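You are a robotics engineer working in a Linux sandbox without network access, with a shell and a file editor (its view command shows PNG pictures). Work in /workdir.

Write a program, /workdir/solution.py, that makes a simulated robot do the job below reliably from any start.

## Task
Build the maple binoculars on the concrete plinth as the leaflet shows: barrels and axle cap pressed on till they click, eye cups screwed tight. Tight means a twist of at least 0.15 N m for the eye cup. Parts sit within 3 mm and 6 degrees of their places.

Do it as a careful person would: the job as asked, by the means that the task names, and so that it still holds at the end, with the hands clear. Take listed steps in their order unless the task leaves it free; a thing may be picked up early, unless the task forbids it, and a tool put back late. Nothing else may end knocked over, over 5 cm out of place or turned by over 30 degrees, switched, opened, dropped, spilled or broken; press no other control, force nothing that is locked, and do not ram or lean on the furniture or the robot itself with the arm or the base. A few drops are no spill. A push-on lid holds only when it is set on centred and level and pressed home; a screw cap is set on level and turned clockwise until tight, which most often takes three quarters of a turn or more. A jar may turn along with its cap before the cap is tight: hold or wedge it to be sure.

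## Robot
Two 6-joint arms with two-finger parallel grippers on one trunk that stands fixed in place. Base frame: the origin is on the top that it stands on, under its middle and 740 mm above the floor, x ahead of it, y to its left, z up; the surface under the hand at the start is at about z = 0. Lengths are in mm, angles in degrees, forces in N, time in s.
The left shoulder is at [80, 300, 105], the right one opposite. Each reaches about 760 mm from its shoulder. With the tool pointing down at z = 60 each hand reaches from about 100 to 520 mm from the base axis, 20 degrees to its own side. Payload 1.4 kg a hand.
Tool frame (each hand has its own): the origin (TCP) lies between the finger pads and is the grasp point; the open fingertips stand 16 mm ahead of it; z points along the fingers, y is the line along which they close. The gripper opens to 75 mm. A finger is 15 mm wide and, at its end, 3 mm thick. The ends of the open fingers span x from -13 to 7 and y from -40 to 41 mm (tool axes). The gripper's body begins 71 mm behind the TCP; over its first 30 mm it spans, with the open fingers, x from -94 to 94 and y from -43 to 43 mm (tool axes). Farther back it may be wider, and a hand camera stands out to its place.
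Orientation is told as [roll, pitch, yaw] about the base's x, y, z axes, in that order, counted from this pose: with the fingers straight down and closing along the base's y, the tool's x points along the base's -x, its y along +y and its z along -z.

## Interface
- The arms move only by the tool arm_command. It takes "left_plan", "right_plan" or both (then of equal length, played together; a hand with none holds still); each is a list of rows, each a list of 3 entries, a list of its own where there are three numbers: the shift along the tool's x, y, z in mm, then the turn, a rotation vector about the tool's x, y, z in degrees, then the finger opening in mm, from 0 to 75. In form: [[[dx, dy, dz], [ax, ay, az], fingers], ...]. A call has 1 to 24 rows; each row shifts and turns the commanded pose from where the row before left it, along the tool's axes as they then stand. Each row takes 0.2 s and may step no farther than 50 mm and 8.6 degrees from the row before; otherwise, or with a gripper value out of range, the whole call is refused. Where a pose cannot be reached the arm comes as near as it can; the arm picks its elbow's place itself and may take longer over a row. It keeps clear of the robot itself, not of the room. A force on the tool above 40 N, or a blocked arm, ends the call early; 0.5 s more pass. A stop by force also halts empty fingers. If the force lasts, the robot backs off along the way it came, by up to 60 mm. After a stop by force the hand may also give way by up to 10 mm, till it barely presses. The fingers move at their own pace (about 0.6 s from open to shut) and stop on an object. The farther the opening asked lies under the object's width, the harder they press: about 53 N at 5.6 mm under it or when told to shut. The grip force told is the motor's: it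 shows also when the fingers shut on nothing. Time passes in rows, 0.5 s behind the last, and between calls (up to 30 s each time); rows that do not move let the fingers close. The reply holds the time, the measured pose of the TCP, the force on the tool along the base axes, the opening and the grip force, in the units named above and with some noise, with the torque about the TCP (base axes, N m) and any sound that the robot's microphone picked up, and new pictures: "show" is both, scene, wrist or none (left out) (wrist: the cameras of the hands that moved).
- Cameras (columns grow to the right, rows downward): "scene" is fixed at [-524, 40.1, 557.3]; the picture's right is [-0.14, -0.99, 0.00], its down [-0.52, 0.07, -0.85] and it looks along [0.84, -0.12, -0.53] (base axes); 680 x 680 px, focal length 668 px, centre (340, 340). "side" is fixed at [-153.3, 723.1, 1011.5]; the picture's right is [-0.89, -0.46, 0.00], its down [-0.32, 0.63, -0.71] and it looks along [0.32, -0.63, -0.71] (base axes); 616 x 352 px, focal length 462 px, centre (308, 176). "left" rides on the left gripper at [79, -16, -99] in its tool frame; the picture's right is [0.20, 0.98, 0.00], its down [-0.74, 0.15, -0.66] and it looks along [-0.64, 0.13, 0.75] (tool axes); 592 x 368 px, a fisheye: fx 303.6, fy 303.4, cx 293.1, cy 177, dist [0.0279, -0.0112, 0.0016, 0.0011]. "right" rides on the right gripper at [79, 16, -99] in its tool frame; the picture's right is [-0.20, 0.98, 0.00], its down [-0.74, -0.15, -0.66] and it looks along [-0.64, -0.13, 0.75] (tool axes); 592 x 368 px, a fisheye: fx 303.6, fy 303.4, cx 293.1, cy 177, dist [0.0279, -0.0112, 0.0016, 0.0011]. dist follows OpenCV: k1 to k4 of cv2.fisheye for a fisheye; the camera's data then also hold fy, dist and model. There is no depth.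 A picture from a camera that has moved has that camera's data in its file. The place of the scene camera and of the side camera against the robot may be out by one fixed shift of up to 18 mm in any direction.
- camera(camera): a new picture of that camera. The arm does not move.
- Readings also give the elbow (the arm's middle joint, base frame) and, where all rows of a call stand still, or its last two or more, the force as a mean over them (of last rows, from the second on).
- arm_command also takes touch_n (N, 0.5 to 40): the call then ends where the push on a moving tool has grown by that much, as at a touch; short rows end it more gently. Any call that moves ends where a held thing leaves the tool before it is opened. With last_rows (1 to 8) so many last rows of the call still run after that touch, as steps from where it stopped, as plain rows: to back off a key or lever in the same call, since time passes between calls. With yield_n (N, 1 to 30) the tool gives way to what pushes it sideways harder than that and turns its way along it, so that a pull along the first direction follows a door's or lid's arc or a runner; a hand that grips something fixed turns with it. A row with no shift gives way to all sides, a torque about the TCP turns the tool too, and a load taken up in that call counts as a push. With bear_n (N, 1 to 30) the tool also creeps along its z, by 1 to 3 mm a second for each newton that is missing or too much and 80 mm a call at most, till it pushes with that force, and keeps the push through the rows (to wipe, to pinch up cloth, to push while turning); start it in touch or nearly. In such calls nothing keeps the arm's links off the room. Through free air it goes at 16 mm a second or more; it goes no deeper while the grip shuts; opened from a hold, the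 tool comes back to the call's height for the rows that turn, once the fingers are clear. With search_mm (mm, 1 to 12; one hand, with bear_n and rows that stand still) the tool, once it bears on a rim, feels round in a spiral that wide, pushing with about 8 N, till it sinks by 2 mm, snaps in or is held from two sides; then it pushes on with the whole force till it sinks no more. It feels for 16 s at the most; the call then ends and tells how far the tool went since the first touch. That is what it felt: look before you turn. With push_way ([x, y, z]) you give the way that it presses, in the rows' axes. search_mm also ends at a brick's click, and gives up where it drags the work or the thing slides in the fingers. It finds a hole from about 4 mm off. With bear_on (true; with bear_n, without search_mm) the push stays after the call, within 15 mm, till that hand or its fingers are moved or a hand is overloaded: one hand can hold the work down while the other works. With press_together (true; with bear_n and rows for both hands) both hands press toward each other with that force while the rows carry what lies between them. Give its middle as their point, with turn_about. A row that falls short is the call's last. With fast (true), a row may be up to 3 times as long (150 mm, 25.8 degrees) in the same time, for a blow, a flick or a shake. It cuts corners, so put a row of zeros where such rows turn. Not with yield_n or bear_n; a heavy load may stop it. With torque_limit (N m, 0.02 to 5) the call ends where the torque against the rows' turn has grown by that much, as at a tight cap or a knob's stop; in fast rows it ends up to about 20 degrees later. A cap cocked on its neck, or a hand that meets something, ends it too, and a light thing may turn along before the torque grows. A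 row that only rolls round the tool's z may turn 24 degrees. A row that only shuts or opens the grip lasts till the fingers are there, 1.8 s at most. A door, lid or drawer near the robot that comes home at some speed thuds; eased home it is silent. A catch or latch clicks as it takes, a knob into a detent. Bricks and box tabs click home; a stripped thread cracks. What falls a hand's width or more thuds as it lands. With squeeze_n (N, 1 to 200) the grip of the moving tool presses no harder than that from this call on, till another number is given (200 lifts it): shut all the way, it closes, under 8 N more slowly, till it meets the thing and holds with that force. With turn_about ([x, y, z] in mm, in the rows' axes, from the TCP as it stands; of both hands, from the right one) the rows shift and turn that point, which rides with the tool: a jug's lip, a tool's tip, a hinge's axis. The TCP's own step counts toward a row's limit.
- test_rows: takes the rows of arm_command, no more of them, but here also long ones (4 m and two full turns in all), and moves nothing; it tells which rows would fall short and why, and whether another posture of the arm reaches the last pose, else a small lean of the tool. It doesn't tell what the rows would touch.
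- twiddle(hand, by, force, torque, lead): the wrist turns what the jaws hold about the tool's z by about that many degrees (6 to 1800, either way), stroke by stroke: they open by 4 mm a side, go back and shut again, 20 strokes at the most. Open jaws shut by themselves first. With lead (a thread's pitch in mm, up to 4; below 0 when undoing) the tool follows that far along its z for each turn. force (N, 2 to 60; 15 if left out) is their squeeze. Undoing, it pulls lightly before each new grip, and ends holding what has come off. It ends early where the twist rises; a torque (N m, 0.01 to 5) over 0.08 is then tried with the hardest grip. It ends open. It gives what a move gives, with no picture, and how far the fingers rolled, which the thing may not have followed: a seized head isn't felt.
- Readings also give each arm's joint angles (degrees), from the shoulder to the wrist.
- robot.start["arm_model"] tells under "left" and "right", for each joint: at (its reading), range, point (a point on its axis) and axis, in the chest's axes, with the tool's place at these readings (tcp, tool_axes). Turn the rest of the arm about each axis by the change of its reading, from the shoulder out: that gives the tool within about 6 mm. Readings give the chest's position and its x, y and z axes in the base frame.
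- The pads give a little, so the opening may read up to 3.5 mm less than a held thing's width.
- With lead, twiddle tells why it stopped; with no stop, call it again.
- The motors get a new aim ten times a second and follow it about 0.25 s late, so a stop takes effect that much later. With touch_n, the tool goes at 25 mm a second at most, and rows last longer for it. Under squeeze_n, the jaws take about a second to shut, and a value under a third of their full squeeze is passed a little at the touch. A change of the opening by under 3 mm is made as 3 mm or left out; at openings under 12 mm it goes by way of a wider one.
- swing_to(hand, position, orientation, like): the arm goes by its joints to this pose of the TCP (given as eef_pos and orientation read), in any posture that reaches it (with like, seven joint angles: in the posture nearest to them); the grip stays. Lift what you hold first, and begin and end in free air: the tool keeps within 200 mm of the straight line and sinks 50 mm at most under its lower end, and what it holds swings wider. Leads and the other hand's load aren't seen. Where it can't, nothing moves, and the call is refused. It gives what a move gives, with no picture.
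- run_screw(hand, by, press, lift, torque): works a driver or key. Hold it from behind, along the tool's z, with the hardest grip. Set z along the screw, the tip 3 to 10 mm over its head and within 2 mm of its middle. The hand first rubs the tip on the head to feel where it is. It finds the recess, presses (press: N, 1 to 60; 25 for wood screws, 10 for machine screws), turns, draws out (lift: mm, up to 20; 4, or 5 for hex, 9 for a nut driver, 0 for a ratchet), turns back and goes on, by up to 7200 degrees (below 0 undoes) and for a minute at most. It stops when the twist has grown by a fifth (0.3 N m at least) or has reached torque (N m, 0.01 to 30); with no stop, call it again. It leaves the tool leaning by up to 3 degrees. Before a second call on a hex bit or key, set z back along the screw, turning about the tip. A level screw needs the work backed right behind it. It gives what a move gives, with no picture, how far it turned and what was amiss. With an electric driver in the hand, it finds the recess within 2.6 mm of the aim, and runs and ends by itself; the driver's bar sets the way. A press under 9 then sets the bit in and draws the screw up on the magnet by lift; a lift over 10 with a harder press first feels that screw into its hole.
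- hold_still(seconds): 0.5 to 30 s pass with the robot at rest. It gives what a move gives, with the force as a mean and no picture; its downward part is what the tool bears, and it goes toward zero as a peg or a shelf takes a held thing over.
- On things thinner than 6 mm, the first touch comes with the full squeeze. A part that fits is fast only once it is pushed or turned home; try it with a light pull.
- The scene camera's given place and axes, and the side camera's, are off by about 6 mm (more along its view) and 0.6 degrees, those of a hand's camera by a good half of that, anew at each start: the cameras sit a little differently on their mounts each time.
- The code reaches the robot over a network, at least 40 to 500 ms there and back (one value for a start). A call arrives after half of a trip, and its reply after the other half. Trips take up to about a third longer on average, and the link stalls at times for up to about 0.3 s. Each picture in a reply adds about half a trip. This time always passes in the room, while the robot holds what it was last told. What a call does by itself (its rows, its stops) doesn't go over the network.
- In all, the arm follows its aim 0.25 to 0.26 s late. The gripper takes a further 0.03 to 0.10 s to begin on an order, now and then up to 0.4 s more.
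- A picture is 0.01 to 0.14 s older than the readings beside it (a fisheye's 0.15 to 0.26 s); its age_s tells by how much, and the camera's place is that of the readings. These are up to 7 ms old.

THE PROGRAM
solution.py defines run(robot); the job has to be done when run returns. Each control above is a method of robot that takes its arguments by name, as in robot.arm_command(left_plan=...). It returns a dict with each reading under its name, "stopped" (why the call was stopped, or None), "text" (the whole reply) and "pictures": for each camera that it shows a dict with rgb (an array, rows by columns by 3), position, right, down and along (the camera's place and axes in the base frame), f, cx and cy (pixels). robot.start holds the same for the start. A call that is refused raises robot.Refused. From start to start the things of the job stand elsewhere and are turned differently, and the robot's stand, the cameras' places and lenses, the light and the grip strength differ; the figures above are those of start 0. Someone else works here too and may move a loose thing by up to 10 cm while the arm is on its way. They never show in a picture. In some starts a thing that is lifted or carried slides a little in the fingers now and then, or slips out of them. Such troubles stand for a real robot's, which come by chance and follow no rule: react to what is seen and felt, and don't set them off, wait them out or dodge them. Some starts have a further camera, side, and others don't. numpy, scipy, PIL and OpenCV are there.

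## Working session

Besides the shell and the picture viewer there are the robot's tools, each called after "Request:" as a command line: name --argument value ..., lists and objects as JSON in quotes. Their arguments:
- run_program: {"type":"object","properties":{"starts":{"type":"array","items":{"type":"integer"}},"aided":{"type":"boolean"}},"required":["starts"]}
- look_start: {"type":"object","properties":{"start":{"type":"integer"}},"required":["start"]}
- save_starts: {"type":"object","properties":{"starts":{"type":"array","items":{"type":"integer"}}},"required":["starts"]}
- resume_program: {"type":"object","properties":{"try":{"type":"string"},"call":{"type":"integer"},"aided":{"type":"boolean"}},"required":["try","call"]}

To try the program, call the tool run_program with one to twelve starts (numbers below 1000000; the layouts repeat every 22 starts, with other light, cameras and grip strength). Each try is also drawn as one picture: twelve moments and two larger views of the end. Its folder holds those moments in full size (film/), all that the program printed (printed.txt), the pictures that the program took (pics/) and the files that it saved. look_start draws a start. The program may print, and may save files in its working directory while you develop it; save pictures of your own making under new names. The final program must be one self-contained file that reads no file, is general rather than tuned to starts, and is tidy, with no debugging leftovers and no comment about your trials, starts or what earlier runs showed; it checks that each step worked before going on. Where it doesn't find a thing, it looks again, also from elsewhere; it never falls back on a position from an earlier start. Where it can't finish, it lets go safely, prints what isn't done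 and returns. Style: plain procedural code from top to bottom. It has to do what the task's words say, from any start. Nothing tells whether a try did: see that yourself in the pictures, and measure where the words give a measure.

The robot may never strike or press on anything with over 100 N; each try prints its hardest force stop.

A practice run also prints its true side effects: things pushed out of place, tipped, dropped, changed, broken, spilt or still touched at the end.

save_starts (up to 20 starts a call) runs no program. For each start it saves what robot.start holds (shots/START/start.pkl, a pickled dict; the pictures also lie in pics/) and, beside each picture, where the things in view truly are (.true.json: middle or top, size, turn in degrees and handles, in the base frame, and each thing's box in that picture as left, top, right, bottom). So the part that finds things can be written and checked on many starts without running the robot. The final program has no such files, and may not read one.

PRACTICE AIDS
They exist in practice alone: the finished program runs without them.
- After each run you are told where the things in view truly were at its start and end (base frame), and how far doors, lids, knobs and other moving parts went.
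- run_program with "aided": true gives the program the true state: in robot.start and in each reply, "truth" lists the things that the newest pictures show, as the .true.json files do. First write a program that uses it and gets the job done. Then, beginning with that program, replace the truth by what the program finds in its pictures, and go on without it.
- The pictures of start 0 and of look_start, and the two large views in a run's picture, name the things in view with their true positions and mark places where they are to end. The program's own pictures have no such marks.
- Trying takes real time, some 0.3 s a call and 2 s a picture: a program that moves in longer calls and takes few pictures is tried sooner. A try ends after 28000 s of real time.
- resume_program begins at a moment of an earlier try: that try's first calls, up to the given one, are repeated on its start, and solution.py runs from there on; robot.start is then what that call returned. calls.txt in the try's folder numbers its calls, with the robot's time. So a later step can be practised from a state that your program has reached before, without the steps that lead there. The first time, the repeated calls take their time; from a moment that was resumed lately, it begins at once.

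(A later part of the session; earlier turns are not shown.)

```bash
cd /workdir; cat src/6_survey.py src/7_hand.py
```

```text
# ---------------------------------------------------------------- the table

CELL = 8
CELL_AXES = np.arange(-300, 1100, CELL), np.arange(-1000, 900, CELL)
CELLS = grid(*CELL_AXES, [0])
MAP_SHAPE = tuple(len(axis) for axis in CELL_AXES)


def cell_colours(view, z=0):
    """The colour that each cell of the table shows at the height z (-1 if it is not in view), and its pixel."""
    pixels = project(view, apply(inv(view.pose), CELLS + z * UP))
    open_to = within(view, pixels, 2) & (sample(view.hand, pixels) == 0)
    return np.where(open_to, sample(view.colours, pixels).astype(int), -1), pixels


def bare_cells(view):
    colours, pixels = cell_colours(view)
    plain = cv2.erode((view.colours == COLOUR_INDEX["table"]).astype(np.uint8), np.ones((3, 3)))
    return (colours >= 0) & (sample(plain, pixels) > 0) & (norm(CELLS - view.pose[:3, 3], axis=1) < 4 * view.pose[2, 3])


def map_table(views):
    """Outlines the table top. Its sides that face away from the robot count as walls."""
    bare = np.any([bare_cells(view) for view in views], 0).reshape(MAP_SHAPE).astype(np.uint8)
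    _, labels, sizes, _ = cv2.connectedComponentsWithStats(cv2.morphologyEx(bare, cv2.MORPH_OPEN, np.ones((4, 4))))
    cells = CELLS[((labels > 0) & (sizes[labels, 4] > 0.1 * sizes[1:, 4].max())).ravel(), :2]
    sides = ConvexHull(cells).equations
    job.inland = -(CELLS[:, :2] @ sides[:, :2].T + sides[:, 2]).max(1)
    job.walls = sides[sides[:, 0] > -0.3] * [1, 1, -1] + [0, 0, 30]


def board_pose(x, y, yaw):
    return shift(x, y) @ turn(2, yaw) @ turn(1, BOARD_LEAN)


def find_leaflet(views):
    """Places the leaflet's board where the pictures show white on it and bare table round its foot."""
    def evidence(z):
        white, bare = np.zeros((2, len(CELLS)), np.float32)
        for view in views:
            colours, pixels = cell_colours(view, z)
            bright = 2 * np.log(sample(view.tone[..., 1], pixels)) > view.light + 0.25
            white += (colours > 0) & (colours <= COLOUR_INDEX["concrete"]) & bright
            bare += colours == COLOUR_INDEX["table"]
        return (np.minimum(white, 3) / 3 - 3 * np.minimum(bare, 2) / 2).reshape(MAP_SHAPE), np.minimum(bare, 1).reshape(MAP_SHAPE)

    across = np.linspace(-0.48, 0.48, 13) * BOARD_WIDTH
    probes = [(evidence(z)[0], grid([z * np.tan(BOARD_LEAN * DEG) + 4], across)) for z in (10, 60, 120, 190, 250)]
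    around = np.vstack([grid([-8, -24], across), grid([10, 40], np.array([-1, 1]) * (BOARD_WIDTH / 2 + 12))])
    probes.append((evidence(0)[1], around))
    best = (-np.inf, None)
    for yaw in np.arange(-80, 80, 1.5):
        score = np.zeros(MAP_SHAPE, np.float32)
        for image, points in probes:
            for step in np.round(points @ turn(2, yaw)[:2, :2].T / CELL).astype(int):
                score += np.roll(image, -step, (0, 1))
        score = np.where(job.inland > 0, score.ravel(), -np.inf)
        if score.max() > best[0]:
            best = (score.max(), (*CELLS[score.argmax(), :2], yaw))
    x, y, yaw = best[1]
    job.leaflet = [fixture(BOARD, board_pose(x, y, yaw)), fixture(STAND, shift(x, y) @ turn(2, yaw))]


def free_room(ignore=None):
    """How far each cell of the table top lies from its edge and from all that stands on it."""
    room, top = job.inland.copy(), job.inland > 0
    for thing in job.parts + job.fixtures + job.leaflet:
        if not thing.holder and thing is not ignore:
            for z in (5, 25):
                room[top] = np.minimum(room[top], distance_to(thing.form.layers, apply(inv(thing.pose), CELLS[top] + z * UP)))
    return room


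def label_sign(views):
    """How plainly the pictures show the red label on the plinth's -y side (above 0) or on its +y side."""
    plinth, total = named("plinth")[0], 0
    for view, side in itertools.product(views, (-1, 1)):
        place_camera(view)
        pose, redness = seen_pose(view, plinth), []
        for along in (np.arange(-18, 19, 4), np.r_[-70:-39:6, 40:71:6]):
            points = grid(along, [side * 45.6], (13, 16, 19))
            pixels = project(view, apply(pose, points[in_sight(view, plinth, pose, points)]))
            if len(pixels) > 12:
                tone = sample(view.tone, pixels)
                redness.append(np.percentile(2 * np.log(tone[:, 0] / tone[:, 1]), 60))
        eye = inv(pose)[:3, 3]
        if len(redness) == 2 and side * unit(eye)[1] > 0.3:
            total -= side * np.clip((redness[0] - redness[1] - 0.1) / 0.1, -1, 2) * min(1, 300 / norm(eye))
    return total


# ---------------------------------------------------------------- looking round

def outlook(arm, azimuth, radius, z, tilt, aside=0, roll=0):
    """Postures with the hand at a place round the arm's base. Angles count towards the robot's middle."""
    inward = -np.sign(arm.base[1, 3])
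    hand = turn(1, -np.asarray(tilt)) @ DOWN @ turn(0, inward * np.asarray(aside)) @ turn(2, inward * np.asarray(roll))
    hand[..., 0, 3], hand[..., 2, 3] = radius, z
    return solve(np.eye(4), turn(2, inward * np.asarray(azimuth)) @ hand)


def park(arm):
    """Draws the arm back over its own base."""
    rests = outlook(arm, np.array([0, -20, -40, 20]), 150, 165, 5)
    arm.rest = rests[np.argmax(np.minimum(clearance(arm, rests, 75), 25))]
    if np.abs(arm.rest - posture(arm)).max() > 3:
        travel(arm, arm.rest)


def draw_back(arm):
    """The first move, when nothing is known of the room: straight back towards the base."""
    arm.rest = np.r_[posture(arm)[0], outlook(arm, 0, 150, 165, 5)[1:]]
    free_move(arm, between(posture(arm), arm.rest))


def look_round(arm):
    """Pictures from close to the arm's base, turned every way so that its errors show."""
    views = []
    for place in ((25, 175, 160, 5, 0, 0), (40, 190, 190, 20, 10, 15), (60, 165, 150, 0, 0, -15),
                  (80, 200, 200, 25, -10, 10), (50, 215, 230, 35, 15, 40), (30, 160, 150, 0, -20, -35),
                  (5, 140, 135, -10, 0, 0), (-10, 210, 220, 30, 0, -25), (-40, 170, 170, 10, 15, 20)):
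        goal = outlook(arm, *place)
        if slack(arm, goal) > 2 and clearance(arm, goal[None], 75)[0] > ROOM and lowest(arm, goal[None])[0] > TALLEST_PART + 10:
            travel(arm, goal)
            views.append(look(arm))
    park(arm)
    return views


def survey():
    """Learns each arm's errors on its own map of the parts, then makes one map from all the pictures."""
    views = []
    for arm in job.arms.values():
        draw_back(arm)
    for arm in job.arms.values():
        views += look_round(arm)
        for part in list(job.parts):
            forget(part)
    job.doubt *= 2
    for view in views + views:
        absorb(view)
        discover(view)
    fixed = [new_view(picture, name) for name, picture in job.robot.start["pictures"].items() if name not in job.arms]
    map_table(views + fixed)
    find_leaflet(views)
    job.surveyed = True
    search(views + fixed)
    face_label(views)


def face_label(views):
    """Turns the plinth's axes so that the label is on its -y side, with more pictures if need be."""
    plinth = named("plinth")[0]
    for x, y in ((0, 90), (0, -90), (60, 60), (-60, -60), (60, -60), (-60, 60)):
        if abs(label_sign(views)) > 1.5:
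            break
        views = views + look_over(np.exp(-norm(CELLS - apply(plinth.pose, np.array([x, y, 0])), axis=1) / 15))
    if abs(label_sign(views)) < 0.5:
        raise Trouble("the plinth's label is not to be seen")
    plinth.pose = plinth.pose @ turn(2, 0 if label_sign(views) > 0 else 180)


def best_outlooks(weights):
    """Arms and free postures from which a picture shows most of the weighted cells well, the best first."""
    chosen = job.random.choice(len(CELLS), 200, p=weights / weights.sum())
    found = []
    for arm in job.arms.values():
        places = grid(np.arange(-75, 110, 15), np.arange(130, 660, 55), (125, 170, 230), (-15, 5, 25, 45), (0,), (-45, 0, 45))
        goals = outlook(arm, *places.T)
        goals = goals[slack(arm, goals) > 4]
        tools = tool_pose(arm, goals)
        gain = well_seen(arm.view, apply(inv(tools @ mount(arm)), CELLS[chosen])).sum(1)
        gain *= tools[:, 1, 3] * np.sign(arm.base[1, 3]) > -60
        gain /= 1 + np.abs((goals - posture(arm)) / STRIDE).max(1) / 60 + 0.5 * (arm is not job.working)
        order = np.argsort(-gain)[:400]
        order = order[(clearance(arm, goals[order], 75) > 25) & (lowest(arm, goals[order]) > TALLEST_PART + 15)][:4]
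        found += [(gain[i], arm, goals[i]) for i in order]
    return [entry[1:] for entry in sorted(found, key=lambda entry: -entry[0])]


def look_over(weights):
    """Takes a picture of the weighted cells. Gives a list of that view, or an empty one if no arm gets there."""
    for arm, goal in best_outlooks(weights):
        try:
            take_over(arm)
            arm.opening = 75.0
            travel(arm, goal)
        except Trouble:
            continue
        return [look(arm)]
    return []


def well_seen(view, seen):
    """How good a picture gives of points in the camera's axes, from 0 to 1."""
    pixels = project(view, seen)
    open_to = within(view, pixels, 25) & (sample(cv2.dilate(view.hand, np.ones((31, 31))), pixels) == 0)
    return open_to * np.clip((400 - norm(seen, axis=-1)) / 150, 0, 1)


def hints(view):
    """How strongly each cell is suggested by a patch of about the size and colour of a lacking part."""
    strength = np.zeros(len(CELLS))
    for patch in patches(view)[0]:
        spot = on_level(view, patch.pixel, 8)
        size = np.sqrt(patch.area / np.pi) * norm(spot - view.pose[:3, 3]) / view.focal[0]
        if any(SHAPES[name].colour == patch.colour and 0.35 < size / SHAPES[name].size < 1.3 for name in lacking()):
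            strength += np.exp(-(norm(CELLS - spot, axis=1) / 25) ** 2)
    return strength


def search(views, near=None, tries=25):
    """Looks where the pictures hint at a part or have not shown bare table, till no part is lacking."""
    interest = np.ones(len(CELLS)) if near is None else 0.01 + np.exp(-(norm(CELLS[:, :2] - near[:2], axis=1) / 120) ** 2)
    interest *= np.min([norm(CELLS - arm.base[:3, 3], axis=1) for arm in job.arms.values()], 0) < 760
    hinted = [(view, hints(view)) for view in views if lacking()]
    for view in views:
        interest *= np.where(bare_cells(view), 0.05 if view.arm else 0.3, 1)
    for _ in range(tries):
        if not lacking():
            return
        weights = (interest + 30 * sum(strength for _, strength in hinted)) * (free_room() > 15)
        known = lacking()
        for view in look_over(weights):
            left = np.where(bare_cells(view), 0.03, 1 - 0.7 * well_seen(view, apply(inv(view.pose), CELLS)))
            interest *= left
            hinted = [(old, strength * left * (lacking() == known or hints(old) > 0.01)) for old, strength in hinted]
            hinted.append((view, 0.3 * left * hints(view)))
    if lacking():
        raise Trouble("not found: " + ", ".join(lacking()))


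def take_over(arm):
    """Gets the other arm out of the way of this one."""
    if job.working is not arm:
        park(other_arm(arm))
    job.working = arm


# ---------------------------------------------------------------- ways to hold a part

PINCH = shift(0.7, 0, 10)  # the point between the pads that is put on a part's axis
ALL_ROUND = np.arange(0, 360, 15)
TILTS = (-42, -36, -30, -24, -12, 0, 10, 17, 25, 35, 44, 49)


def site(width, tips, x=0, yaws=ALL_ROUND, cost=0):
    """A place to grip an upright part: its width there, the fingertips' height, and the ways the hand may face."""
    return Record(width=width, tips=tips, x=x, yaws=yaws, cost=cost)


SITES = {
    "lens hood": [site(56, 13)],
    "lens": [site(41, 6.5)],
    "barrel": [site(15.8, 55)],
    "bridge": [site(42, 2, yaws=(0, 180)), site(6.6, 35, cost=4)],
    "prism housing": [site(48, 10, yaws=(0, 180)), site(6.6, 38, x=20, cost=4)],
    "yoke": [site(30.2, 2, x=x, yaws=(0, 180), cost=abs(x) / 8) for x in (0, -14, 14, -29, 29)],
    "focus ring": [site(26.4, 2.5)],
    "dioptre ring": [site(26.4, 2.5)],
    "axle cap": [site(16.2, 3)],
    "long eyepiece": [site(24.2, 8)],
    "short eyepiece": [site(24.2, 3)],
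    "eye cup": [site(31, 8)],
}


def lies(pose):
    return slant(pose) > 45


def lying_pose(form, x, y, yaw):
    return shift(x, y, form.lying[1]) @ turn(2, yaw) @ turn(1, form.lying[0])


def site_tools(place, yaws, tilts):
    """Tool poses, in the part's axes, with the lowest corner of the fingertips at the site's height."""
    tools = shift(place.x) @ pointing(yaws, tilts) @ inv(PINCH)
    tools[..., 2, 3] += place.tips + 6 * np.cos(tilts * DEG) + 6.3 * np.abs(np.sin(tilts * DEG))
    return tools


def grips(part, pose):
    """The ways to grip a part that rests at this pose, in groups of one width: tool poses in the part's axes."""
    if lies(pose):
        rolls, yaws, tilts = grid((-30, -15, 0, 15, 30), (0, 180), np.arange(-40, 56, 6)).T
        z = 16 if part.name == "barrel" else part.form.height / 2
        level = inv(pose) @ shift(*apply(pose, z * UP)) @ turn(2, heading(pose[:, 2]))
        width = -2 * side_distance(next(layer for layer in part.form.layers if layer.z1 > z), z * UP)
        return [Record(tools=turn(2, rolls) @ level @ pointing(yaws, tilts) @ inv(PINCH), width=width,
                       tilts=tilts, cost=(rolls / 20) ** 2)]
    groups = []
    for place in SITES[part.name]:
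        yaws, tilts = grid(place.yaws, TILTS).T
        groups.append(Record(tools=site_tools(place, yaws, tilts), width=place.width, tilts=tilts,
                             cost=place.cost + ((tilts - 10) / 20) ** 2))
    return groups


def wide(width):
    return min(width + 18, 75)


def away(tools):
    """The direction in which the hand comes and goes."""
    return unit(UP - tools[..., :3, 2])


def hand_cost(arm, tools, opening, rise=0, ignore=()):
    """How awkward it is for the hand to stand at these poses, to leave them, and to come down on them by rise.

    At the top of the rise it may lean by a few degrees.
    """
    poses = np.stack([tools] * 4)
    poses[1:, :, 2, 3] += np.array([3, 3, 3 + rise])[:, None]
    poses[2, :, :3, 3] += 20 * away(tools)
    joints = solve(true_base(arm), poses)
    margins, room = slack(arm, joints), np.zeros(len(tools))
    margin = (margins + np.array([0, 0, 4, 4])[:, None]).min(0)
    for stage in joints[1:4 if rise else 3]:
        fine = np.flatnonzero((margin > 2) & (room >= 0))
        if len(fine):
            clear = clearance(arm, stage[fine], opening, ignore, laden=False)
            room[fine] = np.where(clear < 3, -1, np.maximum(room[fine], 20 / np.maximum(clear, 3)))
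    return np.where((margin > 2) & (room >= 0), room + 25 / np.maximum(margin, 2), np.inf)


def holds(part, pose, ignore=()):
    """The grips by which the arms can take a part from this pose, each with its cost."""
    found = []
    for arm, group in itertools.product(job.arms.values(), grips(part, pose)):
        tools = pose @ group.tools
        cost = group.cost + hand_cost(arm, tools, wide(group.width), ignore=[part, *ignore])
        for tool in job.failed_grips:
            cost += 8 * np.exp(-norm((tools - tool)[:, :3] * [2, 2, 2, 0.03], axis=(1, 2)))
        order = [i for i in np.argsort(cost) if np.isfinite(cost[i])]
        if not part.form.period and not lies(pose):
            order = list({group.tilts[i]: i for i in order[::-1]}.values())
        if order:
            found.append(Record(arm=arm, tools=group.tools[order], cost=cost[order], width=group.width))
    return found


def cheapest(options):
    return min((option for option in options if option), key=lambda option: option.cost, default=None)


def best_grip(part, ways, goals, rise=0, ignore=()):
    """Of these ways to take a part, the easiest that also takes it to one of the goals; or None."""
    options = []
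    for way in ways:
        tools = (goals[:, None] @ way.tools).reshape(-1, 4, 4)
        cost = hand_cost(way.arm, tools, way.width + 10, rise, [part, *ignore]).reshape(len(goals), -1) + way.cost
        cost += np.array([(slant(goal) / 15) ** 2 * (not lies(goal)) for goal in goals])[:, None]
        goal, tool = np.unravel_index(cost.argmin(), cost.shape)
        if np.isfinite(cost.min()):
            options.append(Record(part=part, arm=way.arm, tool=way.tools[tool], width=way.width, goal=goals[goal],
                                  cost=cost.min() + (way.arm is not job.working)))
    return cheapest(options)


# ---------------------------------------------------------------- taking and leaving

def in_hand(part):
    """A held part's pose in the tool's axes."""
    return mount(part.holder) @ part.pose


def lead_point(arm):
    """The point of the hand that matters: the held part's origin, or the pinch of the fingers."""
    return in_hand(held_by(arm)) if held_by(arm) else PINCH


def straight(arm, goal, pace=4):
    """The postures that take the hand's lead point straight to a pose."""
    return glide(arm, posture(arm), lead_point(arm), goal, pace)


def way_off(arm, joints, ignore=()):
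    """Postures that lead from these joints into free air, or as far as there is room."""
    tool = tool_pose(arm, joints)
    direction = UP if held_by(arm) else away(tool)
    path = glide(arm, joints, lead_point(arm), shift(*120 * direction) @ tool @ lead_point(arm), 10.1)
    room = clearance(arm, np.vstack([joints, path]), arm.opening, ignore, laden=False)
    free = (clearance(arm, path, arm.opening) > ROOM + 6) & (lowest(arm, path) > TALLEST_PART + 10)
    cramped = room[2:] < min(room[:2].min() - 1, 8)
    return path[:np.argmax(np.r_[free[:-1] | cramped, True]) + 1]


def way_to(arm, goal, ignore=()):
    """Postures that take the hand's lead point from free air to just short of a pose."""
    joints = solve(true_base(arm), goal @ inv(lead_point(arm)))
    if slack(arm, joints) < -8:
        raise Trouble(f"the {arm.name} arm does not reach")
    return way_off(arm, glide(arm, joints, lead_point(arm), goal, 10)[-1], ignore)[::-1]


def leave(arm):
    """Takes the hand from where it has worked into free air."""
    free_move(arm, way_off(arm, posture(arm)))


def sight(arm, part, within_mm=12):
    """Looks at a part, which has to be where it is thought to be."""
    before = part.pose
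    job.last_place = before[:3, 3]
    if part.number not in look(arm).seen or not known(part):
        forget(part)
        raise Trouble(f"the {part.name} is not where it was")
    if norm(gap(before, part.pose)[:3]) > within_mm:
        raise Trouble(f"the {part.name} has moved")


def weighing(axes, tolerances):
    """Weights for a miss, from tolerances along and about these axes."""
    return block_diag(axes[:3, :3].T, axes[:3, :3].T) / np.array(tolerances, float)[:, None]


def surround(grip):
    """Brings the open fingers round a part."""
    arm, part = grip.arm, grip.part
    tool = part.pose @ grip.tool
    drive(arm, straight(arm, shift(z=1.5) @ tool @ PINCH))
    if settle(arm, PINCH, tool @ PINCH, weighing(turn(2, heading(tool[:, 1])), [1.5, 1.2, 0.9, 1.5, 1.2, 2])) > 3:
        raise Trouble(f"the hand does not get round the {part.name}")


def pick(grip):
    """Grips a part, measures how it sits in the hand, and lifts it."""
    arm, part = grip.arm, grip.part
    take_over(arm)
    arm.opening = wide(grip.width)
    travel(arm, way_to(arm, part.pose @ grip.tool @ PINCH, [part])[0])
    sight(arm, part)
    free_move(arm, way_to(arm, part.pose @ grip.tool @ PINCH, [part]))
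    sight(arm, part)
    job.failed_grips.append(part.pose @ grip.tool)
    surround(grip)
    set_fingers(arm, 0)
    if not grip.width - 5 < arm.width < grip.width + 2:
        add_doubt(part, [5, 5, 0, 0, 0, 10])
        set_fingers(arm, wide(grip.width))
        raise Trouble(f"the grip on the {part.name} has failed")
    job.failed_grips.pop()
    arm.opening = max(grip.width - 10, 0)
    tool = tool_pose(arm)
    part.pose = shift(*tool[:2, 1] * (tool[:3, 1] @ (tool - part.pose @ grip.tool)[:3, 3])) @ part.pose
    add_doubt(part, [1, 1, 0.1, 0.7, 0.7, 3])
    view = look(arm)
    by_state = seen_by_state(view, part)
    doubt = by_state @ job.doubt @ by_state.T
    part.pose, part.holder, part.width, part.planned = seen_pose(view, part), arm, arm.width, grip.goal @ grip.tool
    set_doubt(part.slot, np.zeros(6))
    job.doubt[part.slot, part.slot] = doubt
    leave(arm)


def check_hold(arm):
    """Looks, and makes sure that the part is still in the hand."""
    part = held_by(arm)
    if arm.width < part.width - 3:
        job.dropped.add(part.name)
        job.last_place = world_pose(part)[:3, 3]
        forget(part)
        raise Trouble(f"the {part.name} has slipped out")
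    return look(arm)


def let_go(arm, pose, spreads):
    """Opens the hand. The part is expected to come to rest at this pose."""
    part = held_by(arm)
    part.pose, part.holder = pose, None
    reset_doubt(part, spreads)
    set_fingers(arm, part.width + 12)


def touch_down(part, pose):
    """The pose lowered or raised till the part touches the table."""
    return shift(z=-apply(pose, part.form.skin)[:, 2].min()) @ pose


def put_down(arm):
    """Sets the held part on the table as planned. A part that leans a little rights itself."""
    part = held_by(arm)

    def lowered():
        return touch_down(part, part.planned @ in_hand(part))

    travel(arm, way_to(arm, lowered())[0])
    check_hold(arm)
    free_move(arm, way_to(arm, lowered()))
    check_hold(arm)
    for _ in range(3):
        height = apply(world_pose(part), part.form.skin)[:, 2].min()
        if height > 0.7:
            drive(arm, straight(arm, shift(z=-height - 2) @ world_pose(part)))
    pose = world_pose(part)
    if lies(pose):
        rest = lying_pose(part.form, *pose[:2, 3], heading(pose[:, 2]))
    else:
        rest = shift(*pose[:2, 3]) @ turn(2, heading(pose[:, 0]))
    scatter = 3 + abs(slant(pose) - slant(rest)) / 3
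    let_go(arm, rest, [scatter, scatter, 0.15, 0.15, 0.15, scatter])
    leave(arm)
    sight(arm, part, 30)
```

```bash
cd /workdir; cat src/8_build.py src/9_run.py
```

```text
# ---------------------------------------------------------------- the leaflet

def leaflet_steps(plinth):
    """The steps in their order. Sides count from the plinth's label: -1 is left, 1 is right.

    A part goes over or into its guides (a step, and x and z of the guide's top) till it lies on its bed.
    """
    steps = []

    def step(name, guides, bed, level, side=0):
        steps.append(Record(name=name, guides=guides, bed=bed, level=level, side=side, part=None, done=False,
                            number=len(steps)))
        return steps[-1]

    base, sides = Record(part=plinth), (-1, 1)
    hoods = {side: step("lens hood", [(base, side * BARREL_X, 32)], base, 22.3) for side in sides}
    for side in sides:
        step("lens", [(hoods[side], 0, 33)], hoods[side], 25)
    pegs = {side: (step("barrel", [(hoods[side], 0, 33)], hoods[side], 25), 0, 75) for side in sides}
    bridge = step("bridge", [pegs[-1], pegs[1]], pegs[-1][0], 53)
    pins = {side: (step("prism housing", [pegs[side]], bridge, 10, side), 20, 78) for side in sides}
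    yoke = step("yoke", [pins[-1], pins[1]], pins[-1][0], 32)
    focus = step("focus ring", [(bridge, 0, 74)], yoke, 11)
    dioptre = step("dioptre ring", [pins[1]], yoke, 11)
    step("axle cap", [(bridge, 0, 74)], focus, 13)
    left = step("long eyepiece", [pins[-1]], yoke, 11)
    right = step("short eyepiece", [pins[1]], dioptre, 12)
    step("eye cup", [pins[-1]], left, 26)
    step("eye cup", [pins[1]], right, 14)
    return steps


def standing(step):
    return step.part.pose if step.part else seat(step)[0]


def seat(step):
    """Where a step's part belongs, as the parts under it now stand, and how far above that it meets its guides."""
    tops = np.array([apply(standing(guide), np.array([x, 0, z])) for guide, x, z in step.guides])
    bed = standing(step.bed)
    facing = heading(tops[1] - tops[0]) if len(tops) > 1 else heading(bed[:, 0]) + 180 * (step.side > 0)
    level = (bed @ [*apply(inv(bed), tops.mean(0))[:2], step.level, 1])[2]
    return shift(*tops.mean(0)[:2], level) @ turn(2, facing), tops[:, 2].max() - level


def spins(form, spacing=360):
    """The turns about its own axis that leave a part looking alike."""
    return turn(2, np.arange(0, 360, form.period or spacing))


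DROP = {"lens": 3}  # let go this far above the seat, as the fingers cannot follow
PRESSED, SCREWED = ("barrel", "axle cap"), ("eye cup",)
HOVER = 3
PLAY = 0.55  # between a part and its guide


def grip_for(step, part, pose):
    """The best way to take a part from this pose straight to its seat, once the steps before are done; or None."""
    if lies(pose):
        return None
    before = [other for other in job.steps[:step.number] if not other.part]
    gone = [other for other in job.parts if not other.built and other.name in {s.name for s in before} - {step.name}]
    job.planned = [fixture(SHAPES[other.name], seat(other)[0]) for other in before]
    place, depth = seat(step)
    goals = shift(z=DROP.get(part.name, 0)) @ place @ spins(part.form, 20)
    grip = best_grip(part, holds(part, pose, gone), goals, depth + 2, gone)
    job.planned = []
    return grip


# ---------------------------------------------------------------- moving a part to where it can be taken

def spots(part, arms):
    """Free places on the table for a part, the handiest for these arms first."""
    room = free_room(part) - part.form.size * 0.75
    radii = [norm(CELLS - arm.base[:3, 3], axis=1) for arm in job.arms.values()]
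    mover = np.min([norm(CELLS - arm.base[:3, 3], axis=1) for arm in arms], 0)
    plinth = named("plinth")[0]
    builder = radii[np.argmin([norm(plinth.pose[:3, 3] - arm.base[:3, 3]) for arm in job.arms.values()])]
    cost = 150 / np.clip(room, 1, 60) + ((mover - 340) / 150) ** 2 + ((builder - 320) / 150) ** 2
    cost += 3 * np.exp(-distance_to(plinth.form.layers, apply(inv(plinth.pose), CELLS)) / 60)
    cost[(room < 15) | (CELLS[:, 0] < 20)] = np.inf
    while np.isfinite(cost.min()):
        spot = CELLS[cost.argmin()]
        cost[norm(CELLS - spot, axis=1) < 35] = np.inf
        yield spot


def set_downs(part, spot, leaning):
    """The poses in which a part may be let go to stand on a spot. One that was lying may be left leaning."""
    if leaning:
        return np.array([touch_down(part, shift(*spot) @ turn(2, yaw) @ turn(1, lean))
                         for yaw in ALL_ROUND[::2] for lean in (0, 14, 28)])
    return shift(*spot) @ turn(2, job.random.uniform(0, 360, 1) if part.form.period else ALL_ROUND)


def move_nearer(step, part):
    """Moves a part, standing it up if it lies, to a place from where it can be taken to its seat."""
    def standing_on(spot):
        grip = best_grip(part, ways, set_downs(part, spot, lies(part.pose)), 10)
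        return grip, grip and grip_for(step, part, grip.goal if part.form.period else shift(*spot))

    def lying_on(spot):
        grip = best_grip(part, ways, lying_pose(part.form, *spot[:2], job.random.uniform(0, 360))[None], 10)
        return grip, grip and best_grip(part, holds(part, grip.goal), set_downs(part, spot, True), 10)

    ways = holds(part, part.pose)
    if not ways:
        raise Trouble(f"the {part.name} is out of reach")
    for attempt in (standing_on, lying_on) if lies(part.pose) else (standing_on,):
        options = []
        for spot in itertools.islice(spots(part, [way.arm for way in ways]), 24):
            grip, onward = attempt(spot)
            if onward:
                grip.cost += onward.cost
                options.append(grip)
            if len(options) == 4:
                break
        if options:
            grip = cheapest(options)
            pick(grip)
            return put_down(grip.arm)
    raise Trouble(f"there is no way to bring the {part.name} nearer")


def set_aside(arm):
    """Puts the held part back on the table."""
    part = held_by(arm)
    way = Record(arm=arm, tools=inv(in_hand(part))[None], cost=np.zeros(1), width=part.width)
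    for spot in itertools.islice(spots(part, [arm]), 24):
        poses = [lying_pose(part.form, *spot[:2], yaw) @ spin for yaw in ALL_ROUND[::2] for spin in spins(part.form, 30)]
        grip = best_grip(part, [way], shift(*spot) @ turn(2, ALL_ROUND), 10)
        grip = grip or part.form.lying and best_grip(part, [way], np.array(poses), 10)
        if grip:
            part.planned = grip.goal @ grip.tool
            return put_down(arm)
    raise Trouble(f"there is no place to put the {part.name} down")


# ---------------------------------------------------------------- putting a part on

def best_spin(arm, step):
    """How to turn the held part about its axis so that the hand has the most room at the seat."""
    part = held_by(arm)
    (place, depth), options = seat(step), spins(part.form, 10)
    tools = shift(z=DROP.get(part.name, 0)) @ place @ options @ inv(in_hand(part))
    cost = hand_cost(arm, tools, part.width + 10, depth + 2)
    planned = np.array([norm(rotvec(tool @ inv(part.planned))) for tool in tools])
    return options[np.argmin(np.minimum(cost, 50) + planned / 30)]


def off_seat(part, step):
    """How a part stands against its seat: x, y and z in the seat's axes, and its turn about the vertical."""
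    pose = inv(seat(step)[0]) @ world_pose(part)
    return np.r_[pose[:3, 3], wrap(heading(pose[:, 0]), part.form.period) if part.form.period else 0]


def by_seat(step, spin, offset):
    """The pose that stands against the seat by such an offset."""
    return seat(step)[0] @ shift(*offset[:3]) @ turn(2, offset[3]) @ spin


def bring_over(arm, step):
    """Carries the held part to just above its guides. Gives its turn about its axis."""
    part, spin = held_by(arm), best_spin(arm, step)

    def over(height):
        return by_seat(step, spin, [0, 0, seat(step)[1] + height, 0])

    travel(arm, way_to(arm, over(HOVER))[0])
    check_hold(arm)
    free_move(arm, way_to(arm, over(HOVER)))
    check_hold(arm)
    free_move(arm, straight(arm, over(HOVER + 1)))
    settle(arm, in_hand(part), over(HOVER + 1), weighing(np.eye(4), [1.5, 1.5, 2, 0.7, 0.7, 1 if part.form.period else 6]))
    return spin


def shoulder_sweep(arm, point):
    """How the shoulder shifts and turns the hand at this point for each mm that it raises it."""
    sweep = jacobian(chain(true_base(arm), posture(arm)), point)[:, 1]
    return sweep / sweep[2]


def dip(arm, distance):
    """Lowers the held part by the shoulder alone, which stirs no other joint."""
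    start = posture(arm)
    rate = jacobian(chain(true_base(arm), start), world_pose(held_by(arm))[:3, 3])[2, 1]
    drive(arm, np.linspace(start, start - np.eye(6)[1] * distance / rate, 4)[1:])


def line_up(arm, step, spin, offset):
    """Holds the part so that a dip takes it through this offset. Gives the offset that it will truly pass."""
    part = held_by(arm)
    tolerances = [0.25, 0.25, 2, 3, 3, {0: 8, 180: 0.3, 360: 0.8}[part.form.period]]
    for attempt in range(8):
        check_hold(arm)
        entry = by_seat(step, spin, offset)
        sweep = shoulder_sweep(arm, entry[:3, 3])
        weights = weighing(np.eye(4), tolerances) @ (np.eye(6) - np.outer(sweep * [1, 1, 0, 1, 1, 1], np.eye(6)[2]))
        goal = nudge(entry, sweep * HOVER)
        if norm(weights @ gap(world_pose(part), goal)) < 1.2 + 0.1 * attempt:
            break
        settle(arm, in_hand(part), goal, weights * 0.8, 2)
    now = off_seat(part, step)
    return now - (now[2] - offset[2]) * np.r_[sweep[:3] @ seat(step)[0][:3, :3], 0]


def engage(arm, step, spin):
    """Tries the held part on its guides till it goes in. Gives the offset at which it did.

    A picture leaves the part's place in doubt, most of all along the line of sight. That doubt is kept as a cloud
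    of possible errors, which each blocked try thins out by where and how high it was blocked.
    """
    part = held_by(arm)
    place, depth = seat(step)
    sight_line = unit(place[:3, 3] + depth * UP - (tool_pose(arm) @ mount(arm))[:3, 3]) @ place[:3, :3]
    errors = job.random.normal(size=(2000, 4)) * [0.35, 0.35, 0.3, 0.3]
    errors += np.outer(job.random.normal(size=2000), np.r_[sight_line, 0])
    belief = np.ones(len(errors))
    span = part.form.layers[0].x1 * (len(step.guides) > 1)

    def fits(offsets):
        miss = offsets[..., None, :] + errors
        return 1 / (1 + (np.hypot(miss[..., 0], np.abs(miss[..., 1]) + span * DEG * np.abs(miss[..., 3])) / PLAY) ** 6)

    for _ in range(16):
        options = -errors[job.random.choice(len(errors), 150, p=belief / belief.sum())] * [1, 1, 1, span > 0]
        offset = line_up(arm, step, spin, options[np.argmax(fits(options) @ belief)] + [0, 0, depth, 0])
        for _ in range(3):
            before = off_seat(part, step)[2] - depth
            dip(arm, max(before, 0) + 5)
            height = off_seat(part, step)[2] - depth
            if height < -3:
                return offset
            if before - height < 1 or height > 0:
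                break
        belief *= (1.02 - fits(offset)) * (0.03 + np.exp(-0.5 * ((height + errors[:, 2]) / 0.8) ** 2))
        dip(arm, min(height, 0) - HOVER - 1.5)
    raise Trouble(f"the {part.name} does not go on")


def slide_home(arm, step, spin, offset):
    """Lowers the part down its guides, and jiggles it where it catches."""
    part, goal = held_by(arm), DROP.get(step.name, 0)
    for attempt in range(10):
        jiggle = job.random.normal(size=4) * [1, 1, 0, 2] * (attempt > 1)
        depth = max(goal - 2, off_seat(part, step)[2] - (40 if attempt == 0 else 8))
        drive(arm, straight(arm, by_seat(step, spin, np.r_[offset[:2], depth, offset[3]] + jiggle), 3))
        if off_seat(part, step)[2] < goal + 1.2 or (attempt and step.name in PRESSED + SCREWED):
            return
    raise Trouble(f"the {part.name} sticks on its way down")


def strain_for(arm, joints, force):
    """How far the commands have to lead the joints for the hand to bear down with this force."""
    poses = chain(true_base(arm), joints)
    return -force * jacobian(poses, (poses[6] @ lead_point(arm))[:3, 3])[2] / DEG / 1000 / STIFFNESS


def relax(arm):
    command(arm, [rest_aim(arm, posture(arm))] * 2)


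def press_home(arm, step):
    """Presses the held part straight down, harder each time, till it clicks."""
    joints, heard = posture(arm), False
    rest = rest_aim(arm, joints) + friction(arm, joints) * (JOINTS == 1)
    for low, high in ((0, 10), (10, 18), (18, 25), (25, 31)):
        reply = command(arm, [rest + strain_for(arm, joints, force) for force in np.linspace(low, high, 5)[1:]])
        heard = "click" in reply["text"]
        if heard or arm.aim is None:
            break
    relax(arm)
    if not heard:
        raise Trouble(f"the {step.name} does not click")


def put_on(arm, step):
    part = held_by(arm)
    spin = bring_over(arm, step)
    offset = engage(arm, step, spin)
    slide_home(arm, step, spin, offset)
    if step.name in PRESSED:
        press_home(arm, step)
    let_go(arm, by_seat(step, np.eye(4), [0, 0, 0, 0]), [0.7, 0.7, 1, 0.7, 0.7, 1.5])
    part.built, step.part = True, part
    leave(arm)
    look(arm)


# ---------------------------------------------------------------- screwing

STROKE_STEP = 5  # degrees for a row
TIGHT = 0.24  # N m; well above what is asked, as friction blurs the measure


def turning_poses(part, yaws, tilt):
    """Tool poses round an upright part's axis."""
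    return shift(*part.pose[:3, 3]) @ site_tools(SITES[part.name][0], np.asarray(yaws), tilt)


def best_stroke(part):
    """The arm, tilt and yaws, in clockwise order, of the longest easy turn about a part's axis."""
    yaws, options = np.arange(540, -180, -STROKE_STEP), []
    for arm, tilt in itertools.product(job.arms.values(), range(10, 40, 5)):
        cost = hand_cost(arm, turning_poses(part, yaws[:len(yaws) // 2], tilt), SITES[part.name][0].width + 12, ignore=[part])
        for count in (7, 11, 15, 19):
            worst = np.lib.stride_tricks.sliding_window_view(np.tile(cost, 2), count).max(1)
            first = worst.argmin()
            options.append(Record(arm=arm, tilt=tilt, yaws=yaws[first:first + count],
                                  cost=worst[first] + 100 / count + tilt / 5 + (arm is not job.working)))
    if not np.isfinite(cheapest(options).cost):
        raise Trouble(f"there is no room to turn the {part.name}")
    return cheapest(options)


def twist(arm, way):
    """The clockwise torque on what the hand holds, from how far the joints trail beyond their friction."""
    joints = posture(arm)
    poses = chain(true_base(arm), joints)
    by_wrench = jacobian(poses, (poses[6] @ PINCH)[:3, 3]).T * np.repeat([1 / DEG / 1000, 1], 3) / STIFFNESS[:, None]
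    beyond = arm.strain - arm.lag.mean(0) - way * friction(arm, joints)
    prior = np.diag(np.square([1.5, 1.5, 4, 0.05, 0.05, 1]))
    return -(prior @ by_wrench.T @ np.linalg.solve(by_wrench @ prior @ by_wrench.T + 0.3 ** 2 * np.eye(6), beyond))[5]


def turn_through(arm, path):
    """Turns the gripped part, bearing down lightly. Gives the torques felt on the way."""
    aims, _ = leading(arm, path)
    aims = [aim + strain_for(arm, joints, 4) for aim, joints in zip(aims, path)]
    felt = []
    for rows in np.array_split(np.arange(len(path)), 3):
        command(arm, [aims[row] for row in rows])
        if arm.aim is None:
            raise Trouble(f"the {arm.name} arm was stopped as it turned")
        felt.append(twist(arm, np.sign(path[rows[-1]] - path[rows[-1] - 1])))
    relax(arm)
    return felt


def screw_tight(part):
    """Turns a part clockwise, stroke by stroke. The grip is light, so the fingers slip rather than strip the thread."""
    stroke = best_stroke(part)
    arm, width = stroke.arm, SITES[part.name][0].width

    def postures():
        return solve(true_base(arm), turning_poses(part, stroke.yaws, stroke.tilt))

    def start():
        return turning_poses(part, stroke.yaws[0], stroke.tilt) @ PINCH

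    take_over(arm)
    arm.opening = width + 12
    travel(arm, way_to(arm, start(), [part])[0])
    look(arm)
    free_move(arm, way_to(arm, start(), [part]))
    look(arm)
    free_move(arm, straight(arm, start()))
    for count in range(30):
        add_doubt(part, [0.3, 0.3, 0.5, 0.1, 0.1, 0])
        look(arm)
        settle(arm, PINCH, start(), weighing(turn(2, stroke.yaws[0]), [1, 0.7, 1.2, 1.5, 1.5, 4]))
        set_fingers(arm, 0, squeeze=10 + 2 * max(count - 12, 0))
        if not width - 6 < arm.width < width + 2:
            set_fingers(arm, width + 12)
            raise Trouble(f"the grip on the {part.name} has failed")
        felt = turn_through(arm, postures()[1:])
        set_fingers(arm, width + 12)
        if np.mean(felt) > TIGHT:
            return leave(arm)
        free_move(arm, postures()[::-1])
    raise Trouble(f"the {part.name} does not get tight")


# ---------------------------------------------------------------- the job

MOST_PARTS = 20


def begin(robot):
    start = robot.start
    vars(job).clear()
    vars(job).update(robot=robot, arms={}, parts=[], leaflet=[], planned=[], dropped=set(), table_colour={}, working=None,
                     walls=np.array([[1.0, 0, -2000]]), surveyed=False, steps=[], failed_grips=[], last_place=None,
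                     doubt=np.zeros((2 * ERRORS + 6 * MOST_PARTS,) * 2), random=np.random.default_rng(0))
    job.fixtures = [fixture(POST, shift()), fixture(POLE, shift(z=55) @ turn(1, -19))]
    for i, (name, y) in enumerate((("right", -300), ("left", 300))):
        model = start["arm_model"][name]
        left, _, right = np.linalg.svd(np.array(model["tool_axes"]).T)
        tool = shift(*model["tcp"]) @ shift(z=105.1)
        tool[:3, :3] = left @ right
        camera = inv(tool) @ picture_pose(start["pictures"][name])
        arm = Record(name=name, base=shift(60, y), mount=camera, balls=hand_balls(camera[:3, 3]),
                     slot=slice(ERRORS * i, ERRORS * (i + 1)), error=ERROR_MEAN.copy(), lag=LAG.copy(),
                     kick=np.array([KICK, KICK]), aim=None, read=np.zeros(6), told=np.zeros(6), opening=75.0)
        set_doubt(arm.slot, ERROR_SPREAD)
        job.arms[name] = arm
        job.fixtures.append(fixture(ARM_BASE, arm.base))
    take_readings(start)
    for arm in job.arms.values():
        arm.view = new_view(start["pictures"][arm.name], arm.name)


def loose(step):
    return [part for part in named(step.name) if not part.built]


def awkward():
    """The first step whose part cannot be taken straight to its seat, with that part; or None."""
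    taken = []
    for step in job.steps:
        parts = [part for part in loose(step) if all(part is not other for other in taken)]
        grip = cheapest(grip_for(step, part, part.pose) for part in parts)
        if not grip:
            return step, parts[0]
        taken.append(grip.part)


def prepare():
    """Stands a barrel up or moves an awkward part, before the work is tall. Tells whether all is ready."""
    found = awkward()
    if found:
        move_nearer(*found)
    return not found


def carry_out(step):
    """Does the next thing towards a step. Tells whether the step is done."""
    if not step.part:
        grip = cheapest(grip_for(step, part, part.pose) for part in loose(step))
        if not grip:
            move_nearer(step, loose(step)[0])
            return False
        pick(grip)
        put_on(grip.arm, step)
    if step.name in SCREWED:
        screw_tight(step.part)
    step.done = True
    return True


def free_hand():
    """Takes the working hand clear and puts down what it holds."""
    arm = job.working
    if arm:
        leave(arm)
        if held_by(arm):
            check_hold(arm)
            set_aside(arm)


def persist(action, *arguments):
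    """Repeats an action till it is done, and sets things straight after each trouble."""
    troubles, upset = 0, False
    for _ in range(30):
        try:
            if upset:
                free_hand()
            upset = False
            if lacking():
                search([], job.last_place)
            if action(*arguments):
                return
        except (Trouble, job.robot.Refused) as trouble:
            print(f"Trying again: {trouble}.")
            troubles, upset = troubles + 1, True
            if troubles == 7:
                break
    raise Trouble("too many tries have failed")


def run(robot):
    begin(robot)
    try:
        survey()
        job.steps = leaflet_steps(named("plinth")[0])
        persist(prepare)
        for step in job.steps:
            persist(carry_out, step)
    except (Trouble, robot.Refused) as trouble:
        print(f"Stopping: {trouble}.")
```

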